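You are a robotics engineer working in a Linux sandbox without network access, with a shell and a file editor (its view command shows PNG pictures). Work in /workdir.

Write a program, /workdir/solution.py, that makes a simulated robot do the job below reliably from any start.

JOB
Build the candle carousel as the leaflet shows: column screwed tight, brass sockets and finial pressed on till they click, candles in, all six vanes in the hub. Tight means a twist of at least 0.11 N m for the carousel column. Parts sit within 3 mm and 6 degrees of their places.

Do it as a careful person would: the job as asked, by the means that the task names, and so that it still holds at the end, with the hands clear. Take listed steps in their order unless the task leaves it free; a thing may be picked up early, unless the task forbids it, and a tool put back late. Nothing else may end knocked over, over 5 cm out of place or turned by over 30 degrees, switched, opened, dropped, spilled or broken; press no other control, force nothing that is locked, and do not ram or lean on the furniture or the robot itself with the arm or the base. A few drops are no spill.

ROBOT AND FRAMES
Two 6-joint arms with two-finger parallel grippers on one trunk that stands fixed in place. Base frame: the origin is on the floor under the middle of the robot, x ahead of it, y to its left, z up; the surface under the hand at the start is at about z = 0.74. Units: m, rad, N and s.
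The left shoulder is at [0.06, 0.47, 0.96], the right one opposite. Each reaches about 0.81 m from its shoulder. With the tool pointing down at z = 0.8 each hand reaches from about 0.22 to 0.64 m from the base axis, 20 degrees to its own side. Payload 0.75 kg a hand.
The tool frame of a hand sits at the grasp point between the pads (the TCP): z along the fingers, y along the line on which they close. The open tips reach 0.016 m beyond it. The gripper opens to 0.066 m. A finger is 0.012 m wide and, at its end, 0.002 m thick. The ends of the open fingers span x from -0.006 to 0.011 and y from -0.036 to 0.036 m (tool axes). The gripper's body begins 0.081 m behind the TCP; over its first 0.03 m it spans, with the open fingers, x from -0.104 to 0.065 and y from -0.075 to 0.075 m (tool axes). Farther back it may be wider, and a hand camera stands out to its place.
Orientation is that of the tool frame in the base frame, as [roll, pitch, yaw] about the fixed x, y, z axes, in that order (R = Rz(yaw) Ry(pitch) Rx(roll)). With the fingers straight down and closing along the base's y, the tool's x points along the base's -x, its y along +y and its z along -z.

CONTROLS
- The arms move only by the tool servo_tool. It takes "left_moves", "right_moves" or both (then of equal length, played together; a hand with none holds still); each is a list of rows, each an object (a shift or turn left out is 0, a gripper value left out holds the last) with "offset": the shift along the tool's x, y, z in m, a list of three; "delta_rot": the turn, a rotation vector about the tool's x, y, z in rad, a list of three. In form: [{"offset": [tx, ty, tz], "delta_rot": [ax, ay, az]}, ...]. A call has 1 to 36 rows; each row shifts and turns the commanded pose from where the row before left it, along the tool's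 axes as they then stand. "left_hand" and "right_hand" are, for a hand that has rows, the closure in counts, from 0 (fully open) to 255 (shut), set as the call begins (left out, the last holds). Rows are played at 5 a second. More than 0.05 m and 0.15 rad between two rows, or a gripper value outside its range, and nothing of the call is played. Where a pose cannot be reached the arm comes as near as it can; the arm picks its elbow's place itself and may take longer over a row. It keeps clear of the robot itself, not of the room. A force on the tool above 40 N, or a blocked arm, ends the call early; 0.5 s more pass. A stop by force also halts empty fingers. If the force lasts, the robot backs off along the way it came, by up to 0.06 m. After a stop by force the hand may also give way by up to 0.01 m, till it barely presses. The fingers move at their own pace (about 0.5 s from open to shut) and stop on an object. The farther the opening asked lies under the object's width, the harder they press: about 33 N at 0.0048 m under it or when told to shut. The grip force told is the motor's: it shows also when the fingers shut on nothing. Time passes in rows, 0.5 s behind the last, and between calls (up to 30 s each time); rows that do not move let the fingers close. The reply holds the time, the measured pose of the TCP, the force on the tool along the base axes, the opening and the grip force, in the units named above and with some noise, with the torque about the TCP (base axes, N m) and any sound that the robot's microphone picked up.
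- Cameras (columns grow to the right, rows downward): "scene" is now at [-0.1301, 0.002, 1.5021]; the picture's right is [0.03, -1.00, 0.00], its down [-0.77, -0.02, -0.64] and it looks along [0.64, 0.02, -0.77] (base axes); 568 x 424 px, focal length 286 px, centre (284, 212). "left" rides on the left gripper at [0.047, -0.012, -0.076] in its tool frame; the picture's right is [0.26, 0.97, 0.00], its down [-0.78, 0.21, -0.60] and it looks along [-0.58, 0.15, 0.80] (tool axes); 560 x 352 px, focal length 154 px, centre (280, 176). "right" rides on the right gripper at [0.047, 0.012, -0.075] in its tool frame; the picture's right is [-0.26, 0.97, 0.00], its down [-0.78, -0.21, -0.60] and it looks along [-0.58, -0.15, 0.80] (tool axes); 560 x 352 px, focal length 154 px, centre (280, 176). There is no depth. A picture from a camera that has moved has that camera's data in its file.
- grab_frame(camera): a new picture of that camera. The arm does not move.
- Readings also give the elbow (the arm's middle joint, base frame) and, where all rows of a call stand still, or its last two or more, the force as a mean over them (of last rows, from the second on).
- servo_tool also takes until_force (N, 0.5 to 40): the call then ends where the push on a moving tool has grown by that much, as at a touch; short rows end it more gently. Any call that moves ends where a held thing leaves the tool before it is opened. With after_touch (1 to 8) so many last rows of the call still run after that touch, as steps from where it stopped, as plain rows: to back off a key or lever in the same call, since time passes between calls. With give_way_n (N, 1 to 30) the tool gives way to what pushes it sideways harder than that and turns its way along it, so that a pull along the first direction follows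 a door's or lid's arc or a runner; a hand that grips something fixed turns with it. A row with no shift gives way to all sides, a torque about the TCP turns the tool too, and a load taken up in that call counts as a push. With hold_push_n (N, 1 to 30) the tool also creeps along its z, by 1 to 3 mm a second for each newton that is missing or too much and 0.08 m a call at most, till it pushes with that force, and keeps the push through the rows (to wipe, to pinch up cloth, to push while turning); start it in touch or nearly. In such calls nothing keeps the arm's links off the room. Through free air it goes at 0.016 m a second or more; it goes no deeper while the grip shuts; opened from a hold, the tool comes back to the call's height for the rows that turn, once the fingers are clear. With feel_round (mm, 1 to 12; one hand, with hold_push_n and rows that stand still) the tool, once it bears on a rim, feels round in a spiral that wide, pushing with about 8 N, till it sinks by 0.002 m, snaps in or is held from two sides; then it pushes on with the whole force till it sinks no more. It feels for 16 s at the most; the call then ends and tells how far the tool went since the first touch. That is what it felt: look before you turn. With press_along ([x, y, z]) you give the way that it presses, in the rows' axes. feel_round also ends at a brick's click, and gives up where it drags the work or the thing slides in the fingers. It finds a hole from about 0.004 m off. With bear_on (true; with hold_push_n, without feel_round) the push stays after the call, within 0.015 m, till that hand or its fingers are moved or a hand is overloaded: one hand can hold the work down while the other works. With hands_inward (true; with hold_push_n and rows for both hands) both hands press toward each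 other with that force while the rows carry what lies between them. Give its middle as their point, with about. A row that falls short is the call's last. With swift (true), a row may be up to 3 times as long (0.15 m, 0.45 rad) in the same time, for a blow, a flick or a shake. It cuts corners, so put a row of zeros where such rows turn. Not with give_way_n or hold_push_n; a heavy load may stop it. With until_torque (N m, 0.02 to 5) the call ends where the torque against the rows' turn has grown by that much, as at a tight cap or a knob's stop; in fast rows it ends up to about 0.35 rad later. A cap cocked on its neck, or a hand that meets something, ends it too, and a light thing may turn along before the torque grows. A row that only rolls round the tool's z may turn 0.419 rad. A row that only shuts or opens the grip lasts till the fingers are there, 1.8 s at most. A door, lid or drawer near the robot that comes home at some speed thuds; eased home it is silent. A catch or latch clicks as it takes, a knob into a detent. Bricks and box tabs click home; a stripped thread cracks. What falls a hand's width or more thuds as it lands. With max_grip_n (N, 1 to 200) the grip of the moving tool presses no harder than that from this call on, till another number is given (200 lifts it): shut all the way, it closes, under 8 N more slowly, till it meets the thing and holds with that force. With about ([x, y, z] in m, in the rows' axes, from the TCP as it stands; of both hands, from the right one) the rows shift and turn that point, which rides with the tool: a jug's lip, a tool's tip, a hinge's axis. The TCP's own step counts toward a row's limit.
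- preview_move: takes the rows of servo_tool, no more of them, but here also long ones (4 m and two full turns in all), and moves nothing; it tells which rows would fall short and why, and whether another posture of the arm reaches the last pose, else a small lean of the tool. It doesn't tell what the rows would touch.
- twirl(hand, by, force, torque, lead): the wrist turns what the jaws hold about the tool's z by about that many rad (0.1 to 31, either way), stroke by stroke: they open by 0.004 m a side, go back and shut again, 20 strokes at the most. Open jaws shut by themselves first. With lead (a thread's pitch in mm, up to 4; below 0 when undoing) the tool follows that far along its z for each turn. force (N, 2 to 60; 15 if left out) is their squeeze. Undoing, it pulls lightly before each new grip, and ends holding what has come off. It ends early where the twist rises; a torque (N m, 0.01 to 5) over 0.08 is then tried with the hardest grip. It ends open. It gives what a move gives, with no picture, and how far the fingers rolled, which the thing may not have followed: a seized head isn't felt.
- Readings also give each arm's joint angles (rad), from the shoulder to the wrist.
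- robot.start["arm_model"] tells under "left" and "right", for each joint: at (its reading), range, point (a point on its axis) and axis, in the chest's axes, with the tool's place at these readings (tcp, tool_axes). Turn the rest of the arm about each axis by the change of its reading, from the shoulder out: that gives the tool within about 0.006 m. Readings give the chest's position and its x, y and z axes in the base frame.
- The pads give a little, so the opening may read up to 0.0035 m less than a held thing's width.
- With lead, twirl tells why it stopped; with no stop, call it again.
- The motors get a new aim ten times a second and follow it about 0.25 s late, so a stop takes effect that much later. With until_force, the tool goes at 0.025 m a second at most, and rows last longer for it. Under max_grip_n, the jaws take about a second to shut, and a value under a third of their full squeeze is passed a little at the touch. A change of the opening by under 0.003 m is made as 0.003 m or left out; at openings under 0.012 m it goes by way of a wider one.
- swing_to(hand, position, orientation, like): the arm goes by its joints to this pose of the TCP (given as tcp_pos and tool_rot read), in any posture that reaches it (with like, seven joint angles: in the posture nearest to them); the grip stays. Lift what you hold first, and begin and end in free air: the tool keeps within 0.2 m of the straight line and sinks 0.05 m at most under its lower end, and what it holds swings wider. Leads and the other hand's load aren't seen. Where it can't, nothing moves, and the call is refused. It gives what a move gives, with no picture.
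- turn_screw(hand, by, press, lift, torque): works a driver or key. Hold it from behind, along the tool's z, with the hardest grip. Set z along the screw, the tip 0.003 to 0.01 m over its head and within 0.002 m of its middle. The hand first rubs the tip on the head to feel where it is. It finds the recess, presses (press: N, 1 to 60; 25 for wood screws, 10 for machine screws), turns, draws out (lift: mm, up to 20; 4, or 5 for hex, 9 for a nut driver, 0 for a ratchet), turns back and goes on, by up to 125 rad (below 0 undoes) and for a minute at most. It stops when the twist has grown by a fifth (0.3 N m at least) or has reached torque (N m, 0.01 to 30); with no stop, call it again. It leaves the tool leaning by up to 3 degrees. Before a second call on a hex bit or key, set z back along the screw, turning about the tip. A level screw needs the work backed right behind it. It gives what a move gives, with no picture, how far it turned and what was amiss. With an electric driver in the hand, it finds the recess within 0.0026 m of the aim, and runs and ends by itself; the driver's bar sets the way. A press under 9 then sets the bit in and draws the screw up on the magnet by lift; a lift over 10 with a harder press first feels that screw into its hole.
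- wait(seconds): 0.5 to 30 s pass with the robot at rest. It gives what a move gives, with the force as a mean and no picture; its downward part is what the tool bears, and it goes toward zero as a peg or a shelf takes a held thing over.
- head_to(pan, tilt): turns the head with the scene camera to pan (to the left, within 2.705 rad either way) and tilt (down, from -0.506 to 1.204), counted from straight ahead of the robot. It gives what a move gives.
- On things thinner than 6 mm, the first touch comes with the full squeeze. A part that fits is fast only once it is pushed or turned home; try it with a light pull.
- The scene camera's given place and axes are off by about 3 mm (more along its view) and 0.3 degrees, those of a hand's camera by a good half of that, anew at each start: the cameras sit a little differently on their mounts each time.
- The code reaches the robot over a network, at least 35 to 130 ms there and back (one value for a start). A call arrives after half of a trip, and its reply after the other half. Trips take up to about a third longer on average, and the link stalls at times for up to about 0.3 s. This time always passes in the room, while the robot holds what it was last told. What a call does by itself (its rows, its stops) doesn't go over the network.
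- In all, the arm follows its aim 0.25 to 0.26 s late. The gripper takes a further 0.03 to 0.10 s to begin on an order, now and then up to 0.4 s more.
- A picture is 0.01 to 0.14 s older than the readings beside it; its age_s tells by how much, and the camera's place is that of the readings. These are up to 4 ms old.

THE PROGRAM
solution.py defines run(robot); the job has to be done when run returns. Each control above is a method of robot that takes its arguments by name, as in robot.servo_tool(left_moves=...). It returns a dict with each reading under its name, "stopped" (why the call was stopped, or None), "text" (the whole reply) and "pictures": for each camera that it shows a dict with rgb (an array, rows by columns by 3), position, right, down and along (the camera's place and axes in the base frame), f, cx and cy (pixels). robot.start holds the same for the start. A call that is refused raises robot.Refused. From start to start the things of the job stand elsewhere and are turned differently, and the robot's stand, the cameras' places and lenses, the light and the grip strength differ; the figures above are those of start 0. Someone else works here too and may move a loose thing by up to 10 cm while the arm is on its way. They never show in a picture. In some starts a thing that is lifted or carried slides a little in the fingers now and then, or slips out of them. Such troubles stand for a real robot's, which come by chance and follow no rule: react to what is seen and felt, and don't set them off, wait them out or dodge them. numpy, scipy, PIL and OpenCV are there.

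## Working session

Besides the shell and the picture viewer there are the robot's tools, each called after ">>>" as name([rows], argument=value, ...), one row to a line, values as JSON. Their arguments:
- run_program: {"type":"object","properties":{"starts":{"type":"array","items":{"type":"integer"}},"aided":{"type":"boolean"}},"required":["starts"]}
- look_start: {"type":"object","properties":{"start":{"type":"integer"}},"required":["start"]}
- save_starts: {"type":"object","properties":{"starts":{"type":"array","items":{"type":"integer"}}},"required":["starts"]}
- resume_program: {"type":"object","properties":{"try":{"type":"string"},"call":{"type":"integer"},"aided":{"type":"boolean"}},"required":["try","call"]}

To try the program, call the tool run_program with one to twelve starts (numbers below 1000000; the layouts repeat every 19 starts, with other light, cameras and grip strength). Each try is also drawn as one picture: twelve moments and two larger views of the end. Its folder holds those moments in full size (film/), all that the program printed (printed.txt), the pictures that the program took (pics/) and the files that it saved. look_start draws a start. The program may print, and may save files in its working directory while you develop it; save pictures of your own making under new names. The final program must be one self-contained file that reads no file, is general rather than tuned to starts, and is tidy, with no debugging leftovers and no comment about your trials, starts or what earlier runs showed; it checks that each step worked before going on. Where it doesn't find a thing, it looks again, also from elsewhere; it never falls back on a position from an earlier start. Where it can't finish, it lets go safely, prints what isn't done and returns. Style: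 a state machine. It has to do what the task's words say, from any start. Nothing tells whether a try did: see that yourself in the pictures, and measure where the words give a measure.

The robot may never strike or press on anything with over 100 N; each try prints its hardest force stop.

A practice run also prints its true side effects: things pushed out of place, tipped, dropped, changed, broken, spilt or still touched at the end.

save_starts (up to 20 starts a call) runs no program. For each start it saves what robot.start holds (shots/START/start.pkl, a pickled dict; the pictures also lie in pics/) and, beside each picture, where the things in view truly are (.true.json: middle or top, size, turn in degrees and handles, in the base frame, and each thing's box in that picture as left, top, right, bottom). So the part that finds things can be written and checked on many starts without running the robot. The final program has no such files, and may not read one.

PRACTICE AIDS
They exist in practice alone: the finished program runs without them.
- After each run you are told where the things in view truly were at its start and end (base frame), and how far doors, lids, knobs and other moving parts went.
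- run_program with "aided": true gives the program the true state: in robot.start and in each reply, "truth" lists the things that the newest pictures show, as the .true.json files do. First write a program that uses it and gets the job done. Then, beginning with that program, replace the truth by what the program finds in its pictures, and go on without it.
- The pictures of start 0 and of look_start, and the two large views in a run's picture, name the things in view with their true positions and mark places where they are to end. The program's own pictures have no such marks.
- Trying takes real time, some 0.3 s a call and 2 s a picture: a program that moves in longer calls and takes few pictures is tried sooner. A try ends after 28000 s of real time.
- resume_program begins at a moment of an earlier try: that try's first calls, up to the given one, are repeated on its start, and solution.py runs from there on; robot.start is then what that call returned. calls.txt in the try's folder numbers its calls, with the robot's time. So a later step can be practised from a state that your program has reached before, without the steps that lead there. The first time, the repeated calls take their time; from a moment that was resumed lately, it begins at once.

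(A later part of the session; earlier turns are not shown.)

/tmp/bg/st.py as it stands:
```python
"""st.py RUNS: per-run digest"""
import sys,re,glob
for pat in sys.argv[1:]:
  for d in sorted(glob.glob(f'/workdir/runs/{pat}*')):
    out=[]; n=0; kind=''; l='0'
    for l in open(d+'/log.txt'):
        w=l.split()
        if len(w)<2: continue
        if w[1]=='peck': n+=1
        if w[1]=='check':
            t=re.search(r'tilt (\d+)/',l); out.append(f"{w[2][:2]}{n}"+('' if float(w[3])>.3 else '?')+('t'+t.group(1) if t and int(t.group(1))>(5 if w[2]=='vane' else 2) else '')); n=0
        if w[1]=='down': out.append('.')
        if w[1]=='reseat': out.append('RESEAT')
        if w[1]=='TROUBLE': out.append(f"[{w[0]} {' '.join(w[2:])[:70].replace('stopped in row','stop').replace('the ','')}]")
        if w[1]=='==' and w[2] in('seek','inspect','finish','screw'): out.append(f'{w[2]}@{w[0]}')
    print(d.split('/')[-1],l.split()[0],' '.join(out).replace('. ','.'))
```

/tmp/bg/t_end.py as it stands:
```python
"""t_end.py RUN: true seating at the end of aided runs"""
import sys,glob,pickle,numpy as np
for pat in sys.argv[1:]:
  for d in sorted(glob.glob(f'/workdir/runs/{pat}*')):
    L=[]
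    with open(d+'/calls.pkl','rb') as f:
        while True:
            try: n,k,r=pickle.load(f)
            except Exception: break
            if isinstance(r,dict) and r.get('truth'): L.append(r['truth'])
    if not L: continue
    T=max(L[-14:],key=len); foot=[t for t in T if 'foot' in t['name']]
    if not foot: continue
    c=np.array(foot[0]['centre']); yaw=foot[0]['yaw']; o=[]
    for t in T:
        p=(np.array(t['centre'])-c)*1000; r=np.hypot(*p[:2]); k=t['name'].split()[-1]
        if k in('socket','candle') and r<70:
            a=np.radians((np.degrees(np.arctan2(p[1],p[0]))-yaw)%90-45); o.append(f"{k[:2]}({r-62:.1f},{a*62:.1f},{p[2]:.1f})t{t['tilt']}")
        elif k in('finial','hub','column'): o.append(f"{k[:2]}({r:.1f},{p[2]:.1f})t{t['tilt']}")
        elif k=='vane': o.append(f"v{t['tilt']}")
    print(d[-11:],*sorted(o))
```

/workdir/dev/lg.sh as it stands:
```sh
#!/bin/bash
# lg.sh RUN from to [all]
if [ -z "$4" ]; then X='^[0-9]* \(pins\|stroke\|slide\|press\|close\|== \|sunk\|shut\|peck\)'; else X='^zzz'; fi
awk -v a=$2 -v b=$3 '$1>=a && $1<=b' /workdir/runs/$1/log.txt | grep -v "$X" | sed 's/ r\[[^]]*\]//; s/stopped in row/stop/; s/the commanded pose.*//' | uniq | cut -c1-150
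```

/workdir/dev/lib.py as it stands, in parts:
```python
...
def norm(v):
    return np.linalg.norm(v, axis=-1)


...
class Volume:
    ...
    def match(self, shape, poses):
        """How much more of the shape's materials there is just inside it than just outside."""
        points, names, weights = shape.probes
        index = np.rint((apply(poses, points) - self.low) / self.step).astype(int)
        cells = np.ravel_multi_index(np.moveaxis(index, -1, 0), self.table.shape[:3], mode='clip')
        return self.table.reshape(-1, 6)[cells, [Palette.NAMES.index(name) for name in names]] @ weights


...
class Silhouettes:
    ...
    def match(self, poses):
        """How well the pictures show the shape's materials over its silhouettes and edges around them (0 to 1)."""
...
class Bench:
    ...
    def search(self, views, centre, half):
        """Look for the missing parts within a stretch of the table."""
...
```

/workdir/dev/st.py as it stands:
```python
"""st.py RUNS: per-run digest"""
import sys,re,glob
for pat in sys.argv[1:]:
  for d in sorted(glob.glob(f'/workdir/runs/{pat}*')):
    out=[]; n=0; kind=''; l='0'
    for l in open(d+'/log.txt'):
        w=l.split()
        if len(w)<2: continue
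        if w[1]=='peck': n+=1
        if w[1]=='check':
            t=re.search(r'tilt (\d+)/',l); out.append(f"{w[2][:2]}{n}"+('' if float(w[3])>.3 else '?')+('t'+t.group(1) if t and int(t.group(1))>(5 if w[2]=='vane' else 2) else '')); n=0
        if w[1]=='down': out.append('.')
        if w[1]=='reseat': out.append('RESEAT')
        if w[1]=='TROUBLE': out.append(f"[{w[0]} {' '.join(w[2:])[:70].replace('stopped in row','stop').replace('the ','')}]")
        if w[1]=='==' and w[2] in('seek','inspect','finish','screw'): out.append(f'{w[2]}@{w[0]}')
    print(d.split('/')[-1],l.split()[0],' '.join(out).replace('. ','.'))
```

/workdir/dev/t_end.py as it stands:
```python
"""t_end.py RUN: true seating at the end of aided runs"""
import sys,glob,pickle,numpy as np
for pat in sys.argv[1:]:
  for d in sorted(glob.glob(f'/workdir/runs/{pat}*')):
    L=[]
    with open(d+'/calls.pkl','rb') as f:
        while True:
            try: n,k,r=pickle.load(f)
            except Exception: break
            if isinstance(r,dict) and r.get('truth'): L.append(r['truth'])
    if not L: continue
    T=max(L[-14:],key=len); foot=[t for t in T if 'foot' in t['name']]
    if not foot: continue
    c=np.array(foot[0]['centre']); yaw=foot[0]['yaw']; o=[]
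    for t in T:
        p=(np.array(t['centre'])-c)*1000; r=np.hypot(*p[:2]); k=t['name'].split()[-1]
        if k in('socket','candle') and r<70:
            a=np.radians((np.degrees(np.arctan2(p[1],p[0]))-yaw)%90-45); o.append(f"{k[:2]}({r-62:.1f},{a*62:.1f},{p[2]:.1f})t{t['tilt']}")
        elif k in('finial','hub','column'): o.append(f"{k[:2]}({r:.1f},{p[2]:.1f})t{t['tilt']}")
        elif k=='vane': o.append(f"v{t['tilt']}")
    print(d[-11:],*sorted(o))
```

```bash
cd /workdir/dev; ./lg.sh 052_start86 60 442 all | cut -c1-200 | head -120
```

```text
65 found [('hub', (1.57))] of 1
65 found [('candle', (1.53)), ('candle', (1.5)), ('candle', (1.55)), ('candle', (1.63))] of 4
65 found [('vane', (1.34)), ('vane', (1.28)), ('vane', (1.26)), ('vane', (1.26)), ('vane', (1.33)), ('vane', (1.4))] of 6
65 found [('column', (1.15))] of 1
65 found [('socket', (1.48)), ('finial', (1.49)), ('socket', (1.47)), ('socket', (1.43)), ('socket', (1.36))] of 5
65 == choose 265s
65 == choose_site 265s
65 site [-85. -190.  0.] [(0.658), (0.466)]
65 == choose 265s
65 == clear_site 265s
65 plan finial aside ROUGH right 2.0 @[45.6 -112.6] open 32.7 lean 19.8 y [0.52 -0.85 -0. ]
65 == approach finial 334s
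72 refit finial [(1.55), (1.56)] d[-0.2 -0. -0.1]
72 plan finial aside ROUGH right -0.0 @[45.3 -112.7] open 31.7 lean 18.9 y [0.5 -0.86 -0.03]
72 == grasp finial 386s
77 close 0.67 0.69 d[0. -0.1 -0. ]
80 shut [0.3 -0.3 0.4] width 14.8 15.2
80 == lift finial 402s
81 lift [-0.7 0.7 37.9] [0.62 0.43 -3.09]
82 held 0.42 42 d[-0.2 0.1 0.2] w 14.8 
82 == set_down finial 406s
84 held 0.5 40 d[-0.2 0.1 0.2] w 14.8 
89 down [-0.1 -1. -0.3]
92 == choose finial 506s
92 == clear_site finial 506s
92 plan socket aside 3.1 w19.7 R0@[-149 -212]t0(0.0) R0@[78 -232]t0(0.0) R0@[78 -232]t0(0.0) R0(0.2)
92 == approach socket 508s
98 refit socket [(1.52), (1.53)] d[-0.2 -0.2 -1.2]
98 plan socket aside 2.1 w19.7 R0@[-149 -212]t0(-0.9) R0@[78 -232]t0(0.0) R0@[78 -232]t0(0.0) R0(0.2)
98 == grasp socket 516s
103 close 0.68 0.68 d[0.1 -0.1 -0.1]
105 shut [0.3 0.3 0.1] width 18.7 19.7
105 == lift socket 523s
106   [106 servo_tool t=241.7] stop 6 (right hand): the held thing left the tool; 
106 TROUBLE stop 6 (right hand): the held thing left the tool; 
106 == recover socket 525s
110 == choose socket 528s
110 == seek socket 528s
121 mat 0.59 458 d[0. -0. -0.]
121 found [('socket', (1.52))] of 1
121 == choose socket 541s
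121 == clear_site socket 541s
121 plan socket aside 3.1 w19.7 R0@[-148 -212]t0(0.1) R0@[78 -232]t0(0.0) R0@[78 -232]t0(0.0) R0(0.2)
121 == approach socket 542s
127 refit socket [(1.54), (1.54)] d[0.3 -0.5 -0.4]
127 plan socket aside 2.1 w19.7 R0@[-148 -212]t0(-0.9) R0@[78 -232]t0(0.0) R0@[78 -232]t0(0.0) R0(0.2)
127 == grasp socket 551s
132 close 0.71 0.7 d[0.2 0. -0. ]
136 shut [0.2 -1.  0.2] width 18.7 19.7
136 == lift socket 557s
137 lift [-0.5 0.5 26.2] [-0.03 -0.38 -3.77]
138 held 0.72 77 d[-0.3 -0.  0. ] w 18.7 TRUE d[22.2 -155.2 -25. ] tilt 0/1
138 == set_down socket 559s
140 held 0.69 77 d[-0. -0.  0.1] w 18.7 TRUE d[35.9 -187.9 -34.8] tilt 109/0
145 down [-0.3 -0.4 -0.5]
148 == choose socket 573s
148 == clear_site socket 573s
148 plan foot 0.9 w8.0 L30@[55 0]t0(0.3) L30(0.3)
148 == approach foot 573s
156 built foot 0.68 165 d[-0.3 -0.4 0.1] TRUE d[-1.1 0.1 1.1] tilt 0/0 yaw -88/2
156 plan foot -0.1 w8.0 L30@[55 0]t0(-0.7) L30(0.3)
156 == grasp foot 582s
161 close 0.69 0.69 d[0.5 -0.1 0.1]
163 shut [0.3 0.4 0.8] width 6.8 8.0
163 == lift foot 591s
164 lift [-2.4 1.2 16. ] [0.81 -0.5 -6.33]
165 held 0.64 51 d[-0.2 -0.1 -0.4] w 6.8 TRUE d[-2. -0.6 0.7] tilt 0/1 yaw -88/2
165 == set_down foot 595s
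166   [166 servo_tool t=335.5] heard: thud | stop 17 (left hand): the held thing left the tool; 
166 TROUBLE stop 17 (left hand): the held thing left the tool; 
166 == recover foot 602s
170 == choose foot 605s
170 == inspect foot 605s
182 mat 0.48 414 d[0. -0.2 0.1]
182 built foot 0.19 411 d[-39.2 -86.7  1.1] TRUE d[0.1 15.8 11.2] tilt 7/0 yaw -96/-12
182 audit column False 0.07 254 d[0.3 1.2 0.3] TRUE d[-54.9 -322.2 -103.1] tilt 98/0
182 == choose foot 619s
182 == clear_site foot 619s
182 plan foot 0.3 w8.0 R15@[12 -86]t0(0.1) R15(0.1)
182 == approach foot 619s
190 built foot 0.11 175 d[3.7 4.6 0.7] TRUE d[-3.5 11.1 10.5] tilt 7/0 yaw -96/-11
190 == choose foot 630s
190 == inspect foot 630s
202 mat 0.52 453 d[-0.2 -0.3 -0. ]
202 built foot 0.37 445 d[4.6 15.5 2.5] TRUE d[-4.5 0.3 11.2] tilt 7/0 yaw -96/-1
202 audit column False 0.08 361 d[0.2 0.3 -0. ] TRUE d[-59.5 -337.7 -103.1] tilt 98/0
202 == choose foot 644s
202 == clear_site foot 644s
202 plan foot 0.3 w8.0 R15@[18 -70]t0(0.1) R15(0.1)
202 == approach foot 644s
208 built foot 0.25 172 d[-4.3 -0.8 0.9] TRUE d[-0.2 1. 10.4] tilt 7/0 yaw -96/-8
208 == choose foot 650s
208 == inspect foot 650s
220 mat 0.59 462 d[-0.2 -0.1 -0. ]
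220 built foot 0.39 479 d[-0.6 0.1 2.5] TRUE d[-3.8 0.2 11.2] tilt 7/0 yaw -96/-4
220 audit column False 0.08 351 d[0.1 0.4 0.1] TRUE d[-58.8 -337.8 -103.1] tilt 98/0
220 == choose foot 664s
220 == clear_site foot 664s
220 plan foot 0.3 w8.0 R15@[17 -70]t0(0.1) R15(0.1)
220 == approach foot 664s
226 built foot 0.23 174 d[1.4 0.9 0.7] TRUE d[-5.2 -0.7 10.5] tilt 7/0 yaw -96/-7
226 == choose foot 670s
226 == inspect foot 670s
238 mat 0.53 533 d[-0.1 -0.1 -0. ]
238 built foot 0.32 444 d[-2.8 0.2 2. ] TRUE d[-1.1 0. 11.2] tilt 7/0 yaw -96/-6
238 audit column False 0.07 265 d[-0.5 0.1 0.3] TRUE d[-56.1 -338. -103.1] tilt 98/0
238 == choose foot 685s
238 == clear_site foot 685s
238 plan foot 0.3 w8.0 R15@[14 -70]t0(0.1) R15(0.1)
238 == approach foot 685s
244 built foot 0.24 184 d[0.3 0.1 0.5] TRUE d[-1.4 -0.1 10.7] tilt 7/0 yaw -96/-11
244 == choose foot 692s
244 == inspect foot 692s
256 mat 0.59 517 d[-0.1 0. -0.1]
256 built foot 0.34 444 d[0.5 0.3 1.9] TRUE d[-1.5 -0.3 11.2] tilt 7/0 yaw -96/-5
256 audit column False 0.08 324 d[0.2 0.3 0.3] TRUE d[-56.5 -338.3 -103.1] tilt 98/0
256 == choose foot 705s
256 == clear_site foot 705s
256 plan foot 0.3 w8.0 R15@[15 -70]t0(0.1) R15(0.1)
256 == approach foot 705s
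```

View /workdir/runs/052_start86/film.png

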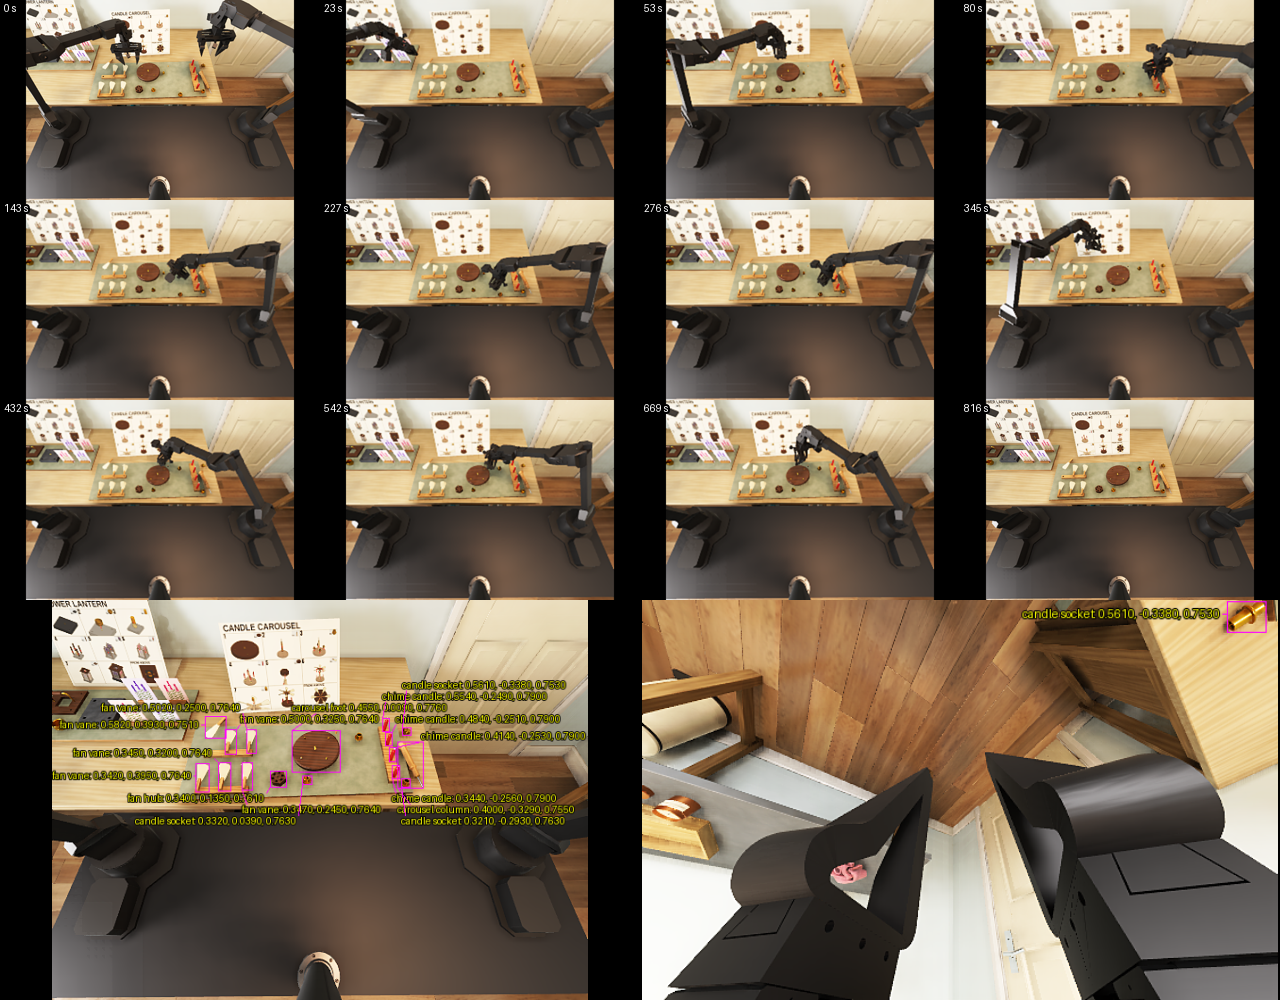

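```bash
cd /workdir/dev; python3 st.py 052 | cut -c1-900; python3 t_end.py 052 | cut -c1-250; grep -a -n "TROUBLE" ../runs/052_start79/log.txt
```

```text
052_start100 1489 ...co1 screw@208 .so1 so1 .so1 .so1 ca2 ca1 ca1 RESEAT ca0 ca1 hu1 .va2 .va1 va1 .va1 .va1 .va1 .fi3 RESEAT fi0 inspect@1477 finish@1489
052_start102 1753 ....co1 screw@237 so1 .so1 so1 .so1 ca1 ca1 ca1 ca1 hu1 .va1 .va3 .va1 .va1 .va1 .......va2 .fi1 RESEAT fi0 inspect@1741 finish@1753
052_start76 1492 .....co1 screw@275 .so1 .so1 .so1 .so1 .ca1 .ca1 .ca2 .ca1 hu1 va1 va1 va1 va1 va3 va1 .fi1 RESEAT fi0 inspect@1480 finish@1492
052_start79 1614 .[108 stop 7 (right hand): arm was blocked; commanded pose] .co1 screw@175 .so1 so1 [449 stop 6 (right hand): held thing left tool; comma] inspect@453 seek@465 so1 ...so1 ca1 ca1 ca1 ca2 hu1 .va2 .va1 [1141 a pose is out of reach] .inspect@1156 .va2 .va1 .va1 .va1 .fi1 RESEAT fi0 inspect@1602 finish@1614
052_start82 1511 seek@71 ..co1 screw@208 so1 so1 so1 so1 ca1 ca1 ca1 ca1 hu1 va1 .va1 va4 .va1 .va2 .va2 .[1340 stop 31 (right hand): held thing left tool; comm] inspect@1344 seek@1357 ..fi1 RESEAT fi0 inspect@1499 finish@1511
052_start86 441 .[106 stop 6 (right hand): held thing left tool; comma] seek@110 .[166 stop 17 (left hand): held thing left tool; comma] inspect@170 inspect@190 inspect@208 inspect@226 inspect@244 inspect@262 inspect@281 inspect@300 inspect@319 inspect@338 inspect@356 inspect@374 inspect@392 inspect@410 inspect@429
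052_start89 1717 ...inspect@164 .co1 screw@264 .so1 so1 .so1 .so1 .ca1 RESEAT ca0 .ca1 .ca1 .ca1 .hu1 va2 va1 RESEAT va0 va1 va1 va2 RESEAT va0 RESEAT va0 seek@1392 seek@1415 seek@1438 ..va0 RESEAT va0 va1 fi1 RESEAT fi0 inspect@1705 finish@1717
052_start92 1450 ....co1 screw@259 so1 so1 so1 [541 stop 6 (right hand): held thing left tool; comma] inspect@545 seek@558 so1 ca1 ca1 ca1 ca1 hu1 .va1 va2 .va1 .va1 .va1 .va2 .fi1 RESEAT fi0 inspect@1437 finish@1450
52_start100 ca(-0.9,0.2,53.0)t0 ca(0.1,-0.1,53.0)t0 ca(0.4,0.9,53.0)t0 ca(1.3,0.6,53.0)t0 co(0.0,94.0)t0 hu(0.0,153.0)t0 so(-0.9,0.2,15.0)t0 so(0.1,-0.1,15.0)t0 so(0.4,0.9,16.0)t0 v2 v2 v2 v2 v2 v2
52_start102 ca(-0.4,1.1,53.0)t0 ca(0.2,0.3,53.0)t0 ca(0.2,0.3,53.0)t0 ca(0.2,0.3,53.0)t0 co(0.0,94.0)t0 hu(1.0,153.0)t0 so(-0.5,-0.4,15.0)t0 so(0.2,0.3,15.0)t0 so(0.2,0.3,15.0)t0 v2 v2 v2 v2 v2 v3
052_start76 ca(-0.9,0.7,53.0)t0 ca(0.5,0.9,53.0)t0 ca(0.6,-0.5,53.0)t0 ca(0.6,-0.5,53.0)t0 co(0.0,94.0)t0 hu(1.0,153.0)t0 so(-0.2,0.1,15.0)t0 so(0.5,0.9,15.0)t0 so(0.6,-0.5,15.0)t0 v2 v2 v2 v2 v2 v2
052_start79 ca(-0.3,-1.0,53.0)t0 ca(-0.6,-0.1,53.0)t0 ca(-0.6,-0.1,53.0)t0 ca(0.4,0.2,53.0)t0 co(0.0,94.0)t0 hu(0.0,153.0)t0 so(-0.3,-1.0,15.0)t0 so(-0.6,-0.1,15.0)t0 so(0.4,0.2,15.0)t0 v2 v2 v2 v2 v2 v2
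052_start82 ca(-0.8,0.7,53.0)t0 ca(0.1,-0.3,53.0)t0 ca(0.1,-0.3,53.0)t0 ca(0.1,-0.3,53.0)t0 co(0.0,94.0)t0 hu(0.0,153.0)t0 so(0.1,-0.3,15.0)t0 so(0.1,-0.3,15.0)t0 so(0.2,0.7,15.0)t0 v2 v2 v2 v2 v2 v2
052_start86 co(342.4,-21.0)t98 hu(170.6,-15.0)t0 v3 v3 v3 v3 v3 v30
052_start89 ca(0.0,-0.2,53.0)t0 ca(0.0,-0.2,53.0)t0 ca(0.1,0.8,53.0)t0 ca(0.1,0.8,53.0)t0 co(0.0,94.0)t0 hu(0.0,153.0)t0 so(0.0,-0.2,15.0)t0 so(0.1,0.8,15.0)t0 so(0.1,0.8,15.0)t0 v2 v2 v2 v2 v2 v2
052_start92 ca(-0.1,0.9,53.0)t0 ca(-0.9,0.4,53.0)t0 ca(0.4,0.1,53.0)t0 ca(1.3,0.6,53.0)t0 co(0.0,94.0)t0 hu(0.0,153.0)t0 so(-0.1,0.9,16.0)t0 so(-0.9,0.4,15.0)t0 so(0.4,0.1,15.0)t0 v2 v2 v2 v2 v2 v2
39:108 TROUBLE stopped in row 7 (right hand): the arm was blocked; the commanded pose is now the measured one 
162:449 TROUBLE stopped in row 6 (right hand): the held thing left the tool; the commanded pose is now the measured one 
482:1141 TROUBLE a pose is out of reach 
```

```bash
cd /workdir/dev; ./lg.sh 052_start79 88 130 all | cut -c1-200; sed -n 107,110p ../runs/052_start79/calls.txt | cut -c1-900; ./lg.sh 052_start79 1100 1200 all | grep -v audit | cut -c1-200
```

```text
88 down [0.4 0.4 -0.8]
91 == choose socket 434s
91 == clear_site socket 434s
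91 plan foot 2.1 w8.0 R45@[55 0]t0(0.6) R45(0.7)
91 == approach foot 453s
97 built foot 0.57 185 d[0.1 0.2 -0.8] TRUE d[-10.  -2.2  2. ] tilt 0/0 yaw -89/-3
97 plan foot 1.2 w8.0 R45@[55 0]t0(-0.3) R45(0.7)
97 == grasp foot 461s
102 close 0.58 0.62 d[-0.2 0.2 0.2]
105 shut [0.8 0.3 -0.2] width 6.9 8.0
105 == lift foot 474s
106 lift [-2.4 -2.6 9.6] [7.15 10.2 -7.46]
107 held 0.6 51 d[-0.1 0.  0.3] w 6.9 TRUE d[-9.8 -2.4 2.2] tilt 0/1 yaw -89/-3
107 == set_down foot 479s
108   [108 servo_tool t=196.3] stop 7 (right hand): the arm was blocked; 
108 TROUBLE stop 7 (right hand): the arm was blocked; 
108 == recover foot 486s
112 == set_down foot 498s
115 held 0.58 49 d[-0.7 0.1 0.9] w 6.9 TRUE d[-8.8 -2.3 1.5] tilt 3/2 yaw -140/-52
120 down [-1.4 0.2 -0.4]
123 == choose foot 527s
123 == clear_site foot 527s
123 == choose foot 527s
123 plan column 2.7 w22.0 R48@[83 -105]t91(1.7) R45(0.6)
123 == approach column 527s
129 refit column [(1.17), (0.89)] d[0.6 0.5 -0.4]
129 plan column 1.9 w22.0 R48@[83 -104]t91(1.0) R45(0.6)
129 == grasp column 537s
107 192.8 s grab_frame
108 196.3 s servo_tool
109 197.1 s swing_to
110 198.7 s servo_tool
1100 peck [0. 0.] [-0.3 -0.8 -6.5] tool [0.2 -0.8 -0. ]
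1104 sunk -0.8 [-2.23 -1.68 2.49]
1104 == release vane 2543s
1107 == check vane 2549s
1111 built hub 0.57 132 d[0.4 -0.3 -0.5] TRUE d[-10.5 -3.1  1.5] tilt 2/0 yaw 115/175
1111 check vane 0.47 172 d[0.4 -0.1 0.2] TRUE d[-9.3 -3.7 -0.5] tilt 4/3 yaw -5/-5
1111 == choose vane 2553s
1111 plan vane 4.7 w9.8 L43@[-135 244]t4(2.6) L43(1.2)
1111 == approach vane 2553s
1119 refit vane [(1.16), (0.52)] d[-0.4 0.1 1.6]
1119 plan vane 2.7 w9.8 L43@[-135 245]t4(0.6) L43(1.2)
1119 == grasp vane 2565s
1124 close 0.56 0.54 d[-0.3 0.1 -0.1]
1128 shut [-0.4 0.4 0.1] width 8.8 9.8
1128 == lift vane 2579s
1134 lift [0.6 -0.4 42.9] [2.55 -1.02 -3.08]
1135 held 0.52 50 d[-0.3 -0.1 0.4] w 8.8 TRUE d[-8.5 -1.1 -0. ] tilt 3/3 yaw 1/1
1135 == mount vane 2594s
1141 held 0.52 51 d[0. -0.  0.2] w 8.8 TRUE d[-9.6 -0.4 0.3] tilt 5/6 yaw 115/115
1141 built hub 0.58 224 d[0.3 -2.6 0.9] TRUE d[-10.8 -0.5  0.1] tilt 2/0 yaw 115/175
1141 TROUBLE a pose is out of reach 
1141 == recover vane 2610s
1145 == mount vane 2615s
1145 == set_down vane 2615s
1147 held 0.5 50 d[-0.1 -0.  0.4] w 8.8 TRUE d[-9.2 -2.1 -0.1] tilt 3/3 yaw -89/-89
1153 down [0.1 0.3 1.5]
1156 == choose vane 2645s
1156 == inspect vane 2645s
1168 mat 0.42 726 d[1. -0.1 0. ]
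1168 built foot 0.5 1198 d[0.4 0.8 -1.2] TRUE d[-11.2 -1.3  1.1] tilt 0/0 yaw 119/-61
1168 built hub 0.54 534 d[-0.4 -0.6 -0.6] TRUE d[-10.8 -0.7  1.5] tilt 2/0 yaw 115/176
1168 align vane 0.48 404 -0.5
1168 == choose vane 2671s
1168 plan vane 2.7 w9.8 L43@[-61 321]t4(0.6) L43(1.3)
1168 == approach vane 2671s
1174 refit vane [(0.64), (1.32)] d[2.5 -1.6 0.9]
1174 plan vane 6.9 w9.8 L30@[-58 320]t30(0.9) L32@[-50 22]t32(1.2) R32@[-50 22]t32(1.0) R3(0.9)
1174 == approach vane 2689s
1180 refit vane [(1.44)] d[-0.2 -0.4 0.3]
1180 plan vane 5.8 w9.8 L30@[-58 319]t30(-0.1) L32@[-26 25]t32(1.2) R32@[-26 25]t32(1.1) R3(0.9)
1180 == grasp vane 2697s
1185 close 0.63 0.6 d[-0.1 -0.  0.1]
1188 shut [-0.5 -0.3 -0.5] width 8.8 9.8
1188 == lift vane 2705s
1193 lift [-0.1 -0.2 43.6] [4.78 -1.88 -2.73]
1194 held 0.4 54 d[0. -0.1 0.8] w 8.8 TRUE d[-8.5 -1.2 0.2] tilt 31/31 yaw -90/-90
1194 == set_down vane 2714s
1196 held 0.58 53 d[0.5 0. -0.1] w 8.8 TRUE d[-9.2 -1.8 0.6] tilt 33/33 yaw 118/118
```

```bash
cd /workdir/dev; ./lg.sh 052_start89 150 180 all | cut -c1-200; ./lg.sh 052_start89 1180 1600 all | grep -v "audit \(candle\|socket\|col\)" | cut -c1-170
```

```text
152 built foot 0.61 173 d[0.7 0.3 -0.2] TRUE d[1.7 -2.6 1.3] tilt 0/0 yaw -90/-0
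152 plan foot -0.7 w8.0 L15@[56 1]t0(-0.9) L15(0.1)
152 == grasp foot 551s
157 close 0.49 0.03 d[-0. -0.  0.1]
158 == approach foot 556s
164 built foot 0.05 172 d[-6.2 0.3 -0.1] TRUE d[-70.  41.1  1.3] tilt 0/0 yaw -90/-1
164 == choose foot 561s
164 == inspect foot 561s
176 mat 0.47 396 d[0.6 1.6 0. ]
176 built foot 0.59 310 d[-78.1 44.1  1. ] TRUE d[1.8 -2.7 1.2] tilt 0/0 yaw -90/0
176 audit column False 0.06 332 d[-0.3 0.2 -0.3] TRUE d[24.8 -265.7 -94.1] tilt 91/0
176 == choose foot 576s
176 == clear_site foot 576s
176 plan foot 0.0 w8.0 L0@[-22 44]t0(0.0) L0(0.0)
176 == approach foot 576s
1181 built hub 0.52 160 d[0.1 -0.3 0.9] TRUE d[0.1 -1.3 1.1] tilt 3/0 yaw 21/82
1181 check vane 0.63 172 d[-0.5 -0.2 2.4] TRUE d[-0.4 -1.9 -1.8] tilt 5/3 yaw -99/-98
1181 == reseat vane 2477s
1189 reseat 9.4 0.3402170834055727 TRUE d[0.6 -1.9 -1.8] tilt 5/3 yaw -99/-98
1190 press 5 [0.7 -1.4 0.5] [3.07 -4.84 4.81] 9.4 2.8 
1193 == check vane 2498s
1197 built hub 0.67 195 d[-0. -0.1 0.9] TRUE d[0.1 -1.2 1.1] tilt 3/0 yaw 22/82
1197 check vane 0.63 178 d[0. 0.1 1.3] TRUE d[-0.2 -1.8 -1.9] tilt 5/3 yaw -98/-98
1197 == choose vane 2501s
1197 plan vane 1.0 w9.8 L4@[-135 245]t4(0.2) L3(0.1)
1197 == approach vane 2501s
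1203 refit vane [(1.44)] d[0.8 -0.3 0.7]
1203 plan vane 0.0 w9.8 L3@[-134 244]t3(-0.8) L3(0.1)
1203 == grasp vane 2511s
1208 close 0.65 0.61 d[0.1 0. -0.2]
1210 shut [0.2 -0.3 -0. ] width 9.0 9.8
1210 == lift vane 2519s
1215 lift [0.3 -0.4 43.1] [-0.49 0.25 -3.89]
1216 held 0.54 53 d[0.8 0.1 -0.7] w 9.0 TRUE d[3. -0.5 -0.3] tilt 3/3 yaw -1/-0
1216 == mount vane 2531s
1222 held 0.46 52 d[0.  0. -0.3] w 9.0 TRUE d[0.6 -1.1 -0.2] tilt 3/4 yaw 22/22
1222 built hub 0.63 244 d[-0.6 0.  0.9] TRUE d[0.7 -1.2 1.1] tilt 3/0 yaw 22/82
1222 audit vane False 0.17 109 d[2.2 -0.3 -0.3] TRUE d[-8.4 -66.2 -1.8] tilt 5/3 yaw -38/22
1234 peck [0. 0.] [0.  0.3 -4.4] tool [-0.1 0.3 -0. ]
1235 slide 4.0 [0.6 -0.7 4.4] [3.98 -3.51 2.38]
1238 sunk 0.6 [-2.52 3.08 4.13]
1238 == release vane 2578s
1241 == check vane 2585s
1245 built hub 0.62 91 d[0.1 0.2 0.4] TRUE d[0.6 -1.4 0.6] tilt 2/0 yaw 20/79
1245 check vane 0.65 182 d[0. 0.1 0.8] TRUE d[0.4 -0.4 -0.3] tilt 4/3 yaw 20/19
1245 == choose vane 2588s
1245 plan vane 1.1 w9.8 L4@[21 320]t4(0.2) L3(0.2)
1245 == approach vane 2588s
1251 refit vane [(1.41)] d[-0.8 0.9 0.9]
1251 plan vane 0.1 w9.8 L3@[20 321]t3(-0.8) L3(0.2)
1251 == grasp vane 2595s
1256 close 0.65 0.59 d[-0.1 -0.1 0. ]
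1260 shut [0.2 -0.1 1.2] width 9.0 9.8
1260 == lift vane 2606s
1266 lift [-0.7 -0.5 43.6] [-0.75 0.24 -3.37]
1267 held 0.53 53 d[0.2 0.1 -0.2] w 9.0 TRUE d[4.1 -2.2 -0.7] tilt 1/2 yaw 0/-0
1267 == mount vane 2624s
1273 held 0.65 57 d[-0.3 -0.1 0.9] w 9.0 TRUE d[-0.7 -1.6 -1.4] tilt 3/2 yaw -161/-161
1273 built hub 0.57 221 d[0.4 -0.2 1. ] TRUE d[0.2 -1.2 0. ] tilt 2/0 yaw 20/80
1273 audit vane False 0.11 147 d[0. -1. -0.2] TRUE d[51.3 -44.  0.1] tilt 4/3 yaw -100/-160
1281 peck [0. 0.] [-0.5 0.1 -7. ] tool [-0.4 -0.3 -0. ]
1285 sunk 0.6 [-4.98 5.48 4.05]
1285 == release vane 2676s
1288 == check vane 2684s
1292 built hub 0.47 78 d[0.2 0. -0.1] TRUE d[-0.1 -1.2 2.2] tilt 3/0 yaw 19/79
1292 check vane 0.66 165 d[-0.3 -0.3 1.4] TRUE d[-0.7 -1.5 2.2] tilt 4/3 yaw -161/-161
1292 == choose vane 2689s
1292 plan vane 2.1 w9.8 L17@[164 365]t17(1.2) L3(0.8)
1292 == approach vane 2689s
1298 refit vane [(1.39)] d[-0.6 0.6 -0.2]
1298 plan vane 1.4 w9.8 L18@[164 366]t18(0.5) L3(0.8)
1298 == grasp vane 2700s
1303 close 0.69 0.64 d[-0.1 0. -0. ]
1310 shut [0.4 -0.2 0.6] width 9.0 9.8
1310 == lift vane 2713s
1317 lift [-4.  0.2 39.2] [2.26 -0.11 -3.31]
1318 held 0.64 63 d[0.5 0. -0.5] w 9.0 TRUE d[5.8 -1.6 -1. ] tilt 18/18 yaw 174/174
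1318 == mount vane 2733s
1324 held 0.69 63 d[0.3 0. -0.3] w 9.0 TRUE d[-0.1 -2. -1.5] tilt 3/3 yaw 79/79
1324 built hub 0.55 182 d[-0.7 -0.  1. ] TRUE d[0.7 -1.2 1. ] tilt 3/0 yaw 19/79
1324 audit vane False 0.12 180 d[0.2 1.5 0. ] TRUE d[50.2 -44.  1.1] tilt 4/3 yaw 20/79
1331 peck [0. 0.] [0.1 0.2 1.3] tool [0.2 0.1 -0. ]
1335 held 0.69 65 d[-0.1 -0. -0.3] w 9.0 TRUE d[0.8 -2. -1.6] tilt 2/3 yaw 79/79
1335 depth 1.3 [-0.6 0.  1.1]
1335 spin 0.57 11 d[0.8 0.2 -0. ] TRUE d[-0.2 -1.4 0. ] tilt 0/0 yaw 19/83
1344 peck [0.2 1. ] [-0.5 2.3 -6.4] tool [2.2 -0.9 -0. ]
1348 sunk -0.2 [-4.34 4.74 3.42]
1348 == release vane 2795s
1351 == check vane 2802s
1355 built hub 0.55 72 d[0.6 -0.4 -0.2] TRUE d[0. -0.8 1.2] tilt 1/0 yaw 18/78
1355 check vane 0.65 190 d[-0.6 1.  2.5] TRUE d[0.7 -0.4 2.3] tilt 2/3 yaw 78/78
1355 == reseat vane 2805s
1361 reseat 9.7 0.5088378068491045 TRUE d[0.7 -0.4 2.3] tilt 2/3 yaw 78/78
1362 press 5 [0.6 -0.3 -2.8] [0.99 0.41 5.2 ] 9.7 2.6 
1363 press 10 [-0.2 0.3 -8.1] [0.9 -0.49 5.75] 9.7 2.5 
1366 == check vane 2838s
1370 built hub 0.52 97 d[0.2 0.6 0.5] TRUE d[-0.2 -1.4 0.5] tilt 2/0 yaw 18/81
1370 check vane 0.57 175 d[0.3 0.6 2.5] TRUE d[3.3 -1.6 2.6] tilt 3/3 yaw 78/81
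1370 == reseat vane 2841s
1377 reseat 9.7 0.883346768314787 TRUE d[2.3 -1.6 2.6] tilt 1/3 yaw 80/81
1378 press 5 [0.4 -0.1 -2.6] [1.41 -0.22 5.15] 9.7 2.6 
1379 press 10 [0.1 0.2 -7.5] [1.34 -0.89 7.27] 9.7 2.5 
1382 == check vane 2874s
1386 built hub 0.61 66 d[-1.6 -0.1 0.4] TRUE d[1.4 -1.3 0.7] tilt 2/0 yaw 18/79
1386 check vane 0.67 191 d[1.4 0.6 2.3] TRUE d[2.4 -1.  1.7] tilt 2/3 yaw 78/79
1386 == choose vane 2877s
1386 plan vane 1.0 w9.8 L2@[-86 -13]t2(0.1) L3(0.1)
1386 == approach vane 2877s
1392 refit vane [(0.74), (0.51)] d[-21.5  20.1 -136.3]
1392 == choose vane 2884s
1392 == seek vane 2884s
1415 mat 0.45 1212 d[0.8 -0.5 0. ]
1415 found [] of 1
1415 == choose vane 2944s
1415 == seek vane 2944s
1438 mat 0.45 1148 d[0.6 -0.4 0. ]
1438 found [] of 1
1438 == choose vane 3003s
1438 == seek vane 3003s
1488 mat 0.49 2882 d[-0.1 0.2 0. ]
1488 found [] of 1
1488 == choose vane 3079s
1488 plan vane 9.0 w11.5 L6@[-187 416]t85(0.5) L45@[-100 195]t49(1.9) L32@[-98 192]t32(1.1) L3(0.2)
1488 == approach vane 3080s
1496 refit vane [(1.17), (1.18)] d[0.5 -0.3 1.3]
1496 plan vane 7.8 w11.5 L6@[-187 416]t85(-0.7) L45@[-100 195]t49(1.9) L32@[-98 192]t32(1.1) L3(0.2)
1496 == grasp vane 3101s
1501 close 0.6 0.61 d[0. 0. 0.1]
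1505 shut [-0.9 0.2 -0.7] width 10.9 11.5
1505 == lift vane 3110s
1511 lift [0. -0.5 45.2] [-0.87 -0.59 -4.41]
1512 held 0.59 74 d[-0.5 -0.  0.5] w 10.9 TRUE d[3.4 -1.9 -0.7] tilt 85/85 yaw 0/0
1512 == set_down vane 3117s
1514 held 0.75 76 d[-0.  0.  0.1] w 10.9 TRUE d[2. -0.6 -0.2] tilt 49/49 yaw 32/32
1520 down [1.6 -1.4 0.3]
1523 == choose vane 3140s
1523 plan vane 1.9 w9.8 L32@[-96 190]t32(1.0) L3(0.9)
1523 == approach vane 3141s
1529 refit vane [(1.3)] d[-2.2 4.  0.3]
1529 plan vane 0.8 w9.8 L30@[-98 194]t30(-0.1) L3(0.9)
1529 == grasp vane 3146s
1534 close 0.63 0.61 d[0.2 -0.2 -0.3]
1537 shut [-0.3 0.1 -0.6] width 9.0 9.8
1537 == lift vane 3155s
1541 lift [0.3 1.1 44.8] [-0.75 0.32 -3.99]
1542 held 0.56 53 d[0.2 0. -0.4] w 9.0 TRUE d[2.6 -1.6 -0.7] tilt 31/30 yaw 33/33
1542 == mount vane 3161s
1548 held 0.48 54 d[0.2 -0. -0. ] w 9.0 TRUE d[1.1 -0.9 0.2] tilt 3/3 yaw 78/78
1548 built hub 0.43 193 d[0.6 -0.1 1. ] TRUE d[0.8 -1.1 0. ] tilt 2/0 yaw 18/78
1548 audit vane False 0.6 172 d[0.4 -0.3 1.4] TRUE d[1.2 -0.7 1.1] tilt 2/3 yaw 78/78
1560 mat 0.43 587 d[0.7 1.1 -0. ]
1560 built foot 0.44 1183 d[-1.1 1.  0.2] TRUE d[1.9 -2.1 1.2] tilt 0/0 yaw 137/-42
1560 built hub 0.41 481 d[1. -0.5 0.9] TRUE d[0.8 -1.6 0.2] tilt 2/0 yaw 18/78
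1560 align vane 0.55 408 0.8
1560 audit vane True 0.48 408 d[0.6 -0.6 -1. ] TRUE d[1.2 -2.4 -0.8] tilt 4/3 yaw 18/18
1560 audit vane True 0.55 408 d[0.1 0.4 -0.6] TRUE d[0.5 -1.7 -0.8] tilt 4/3 yaw -42/-42
1560 audit vane True 0.55 350 d[0.5 -0.1 1.7] TRUE d[0.2 -1.9 0.2] tilt 4/3 yaw -102/-102
1560 audit vane True 0.5 453 d[0.6 0.3 1.4] TRUE d[0.5 -0.8 2.2] tilt 2/3 yaw -162/-162
1560 audit vane False 0.08 541 d[0.5 0.3 0.3] TRUE d[-12.8 -65.4  2.2] tilt 2/3 yaw -162/138
1560 audit vane False 0.49 444 d[0.5 0.1 2.4] TRUE d[1.5 -1.2 1.2] tilt 2/3 yaw 78/78
1560 == mount vane 3213s
1560 == set_down vane 3213s
1562 held 0.61 54 d[-0.  0.1 -0.2] w 9.0 TRUE d[1.6 -1.6 -0.7] tilt 30/30 yaw 14/15
1567 down [-2.2 0.3 1.3]
1570 == choose vane 3267s
1570 == review vane 3267s
1570 == check vane 3267s
1574 built hub 0.54 66 d[0.5 -0.9 0.2] TRUE d[0.3 -0.6 0.9] tilt 2/0 yaw 18/78
1574 check vane 0.68 188 d[-0.1 1.  2.6] TRUE d[0.4 -0.2 1.9] tilt 2/3 yaw 78/78
1574 == reseat vane 3274s
1581 reseat 9.7 0.6124337240917639 TRUE d[0.4 -0.2 1.9] tilt 2/3 yaw 78/78
1582 press 5 [0.1 -0.7 -0.8] [2.64 -2.3  2.1 ] 9.7 2.9 
1583 press 10 [-1.1 0.5 -2.2] [1.69 -1.18 3.17] 9.7 2.8 
1586 == check vane 3300s
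1590 built hub 0.64 80 d[-0.3 0.6 1.2] TRUE d[0.6 -1.3 -0.2] tilt 2/0 yaw 18/78
1590 check vane 0.67 180 d[0.4 0.6 1.5] TRUE d[0.3 -0.7 1.9] tilt 2/3 yaw 78/78
1590 == choose vane 3303s
1590 plan vane 3.7 w9.8 L30@[-112 135]t30(2.3) L17(0.4)
1590 == approach vane 3303s
1597 refit vane [(1.29), (1.28)] d[-0.6 1.5 2.5]
1597 plan vane 1.3 w9.8 L33@[-113 136]t34(0.3) L7(0.1)
1597 == grasp vane 3316s
```

```bash
cd /workdir/runs; cat > /workdir/dev/t_stat3.py <<'E'
import glob,re,numpy as np,collections
D=collections.defaultdict(list)
for f in sorted(glob.glob('/workdir/runs/04[4589]_start*/log.txt')+glob.glob('/workdir/runs/05*_start*/log.txt')):
    L=open(f,errors='ignore').read().split('\n'); seq=[]
    for l in L:
        m=re.match(r'(\d+) check (\w+) ([\d.]+) (\d+) d\[(.*?)\] r\[(.*?)\](.*)',l)
        if m:
            d=[float(x) for x in m[5].split()]; kind=m[2]
            if not seq: D[kind].append(d[2])
            t=re.search(r'TRUE d\[(.*?)\] tilt (\d+)',m[7]); tr=f"(T{float(t[1].split()[2]):.1f} t{t[2]})" if t and np.linalg.norm([float(x) for x in t[1].split()])<20 else ''
            seq.append(f"{d[2]}{tr}"); n=m[1]
        elif ' sunk ' in l: sunk=l.split()[2]
        elif '== choose' in l:
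            if len(seq)>1 and kind!='finial': print(f[14:-8],n,kind,'sunk',sunk,*seq)
            seq=[]
for k,v in D.items(): print(k,len(v),np.percentile(v,[5,25,50,75,95]).round(1),np.sort(v)[-12:])
E
python3 /workdir/dev/t_stat3.py
```

```text
044_start32 2223 vane sunk -0.1 3.0(T1.6 t2) 1.8(T1.0 t2)
044_start35 1272 vane sunk 4.7 9.8(T4.8 t9) 0.6(T1.2 t2)
044_start40 1320 vane sunk 3.9 3.9(T2.6 t3) -0.1(T0.7 t2)
045_start45 1395 vane sunk 4.2 2.8(T1.8 t4) 1.4(T1.9 t3)
048_start50 842 candle sunk 3.9 3.0(T1.4 t1) 2.2(T1.3 t1)
049_start60 1029 vane sunk 3.9 2.5(T2.3 t4) -0.3(T1.1 t3)
050_start78 614 candle sunk 0.6 2.5(T1.5 t0) 1.2(T1.6 t0)
050_start83 1063 vane sunk 4.3 4.5(T2.7 t6) -0.3(T-0.6 t4)
052_start100 790 candle sunk -0.1 2.2(T1.5 t0) 1.0(T1.8 t0)
052_start89 751 candle sunk 0.8 2.2(T0.9 t0) 2.1(T1.2 t0)
052_start89 1197 vane sunk -0.1 2.4(T-1.8 t5) 1.3(T-1.9 t5)
052_start89 1386 vane sunk -0.2 2.5(T2.3 t2) 2.5(T2.6 t3) 2.3(T1.7 t2)
052_start89 1590 vane sunk -0.2 2.6(T1.9 t2) 1.5(T1.9 t2)
column 43 [-0.9 -0.3 -0.1  0.2  0.7] [0.2 0.2 0.2 0.2 0.4 0.4 0.5 0.5 0.7 0.7 0.9 0.9]
socket 171 [-0.8 -0.4 -0.1  0.2  0.6] [0.5 0.5 0.6 0.7 0.7 0.8 0.9 0.9 0.9 1.1 1.4 1.4]
candle 168 [-0.3  0.7  1.1  1.5  2. ] [1.9 1.9 1.9 2.  2.  2.1 2.2 2.2 2.2 2.2 2.5 3. ]
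hub 41 [0.  0.  0.  0.1 0.2] [0.1 0.1 0.1 0.1 0.1 0.1 0.1 0.1 0.2 0.2 0.3 0.3]
vane 249 [-0.5  0.1  0.5  1.   1.9] [2.  2.2 2.4 2.5 2.5 2.6 2.8 3.  3.5 3.9 4.5 9.8]
finial 40 [1.9 2.5 3.4 4.  4.9] [3.9 4.  4.  4.  4.1 4.4 4.4 4.8 4.8 4.9 5.2 5.7]
```

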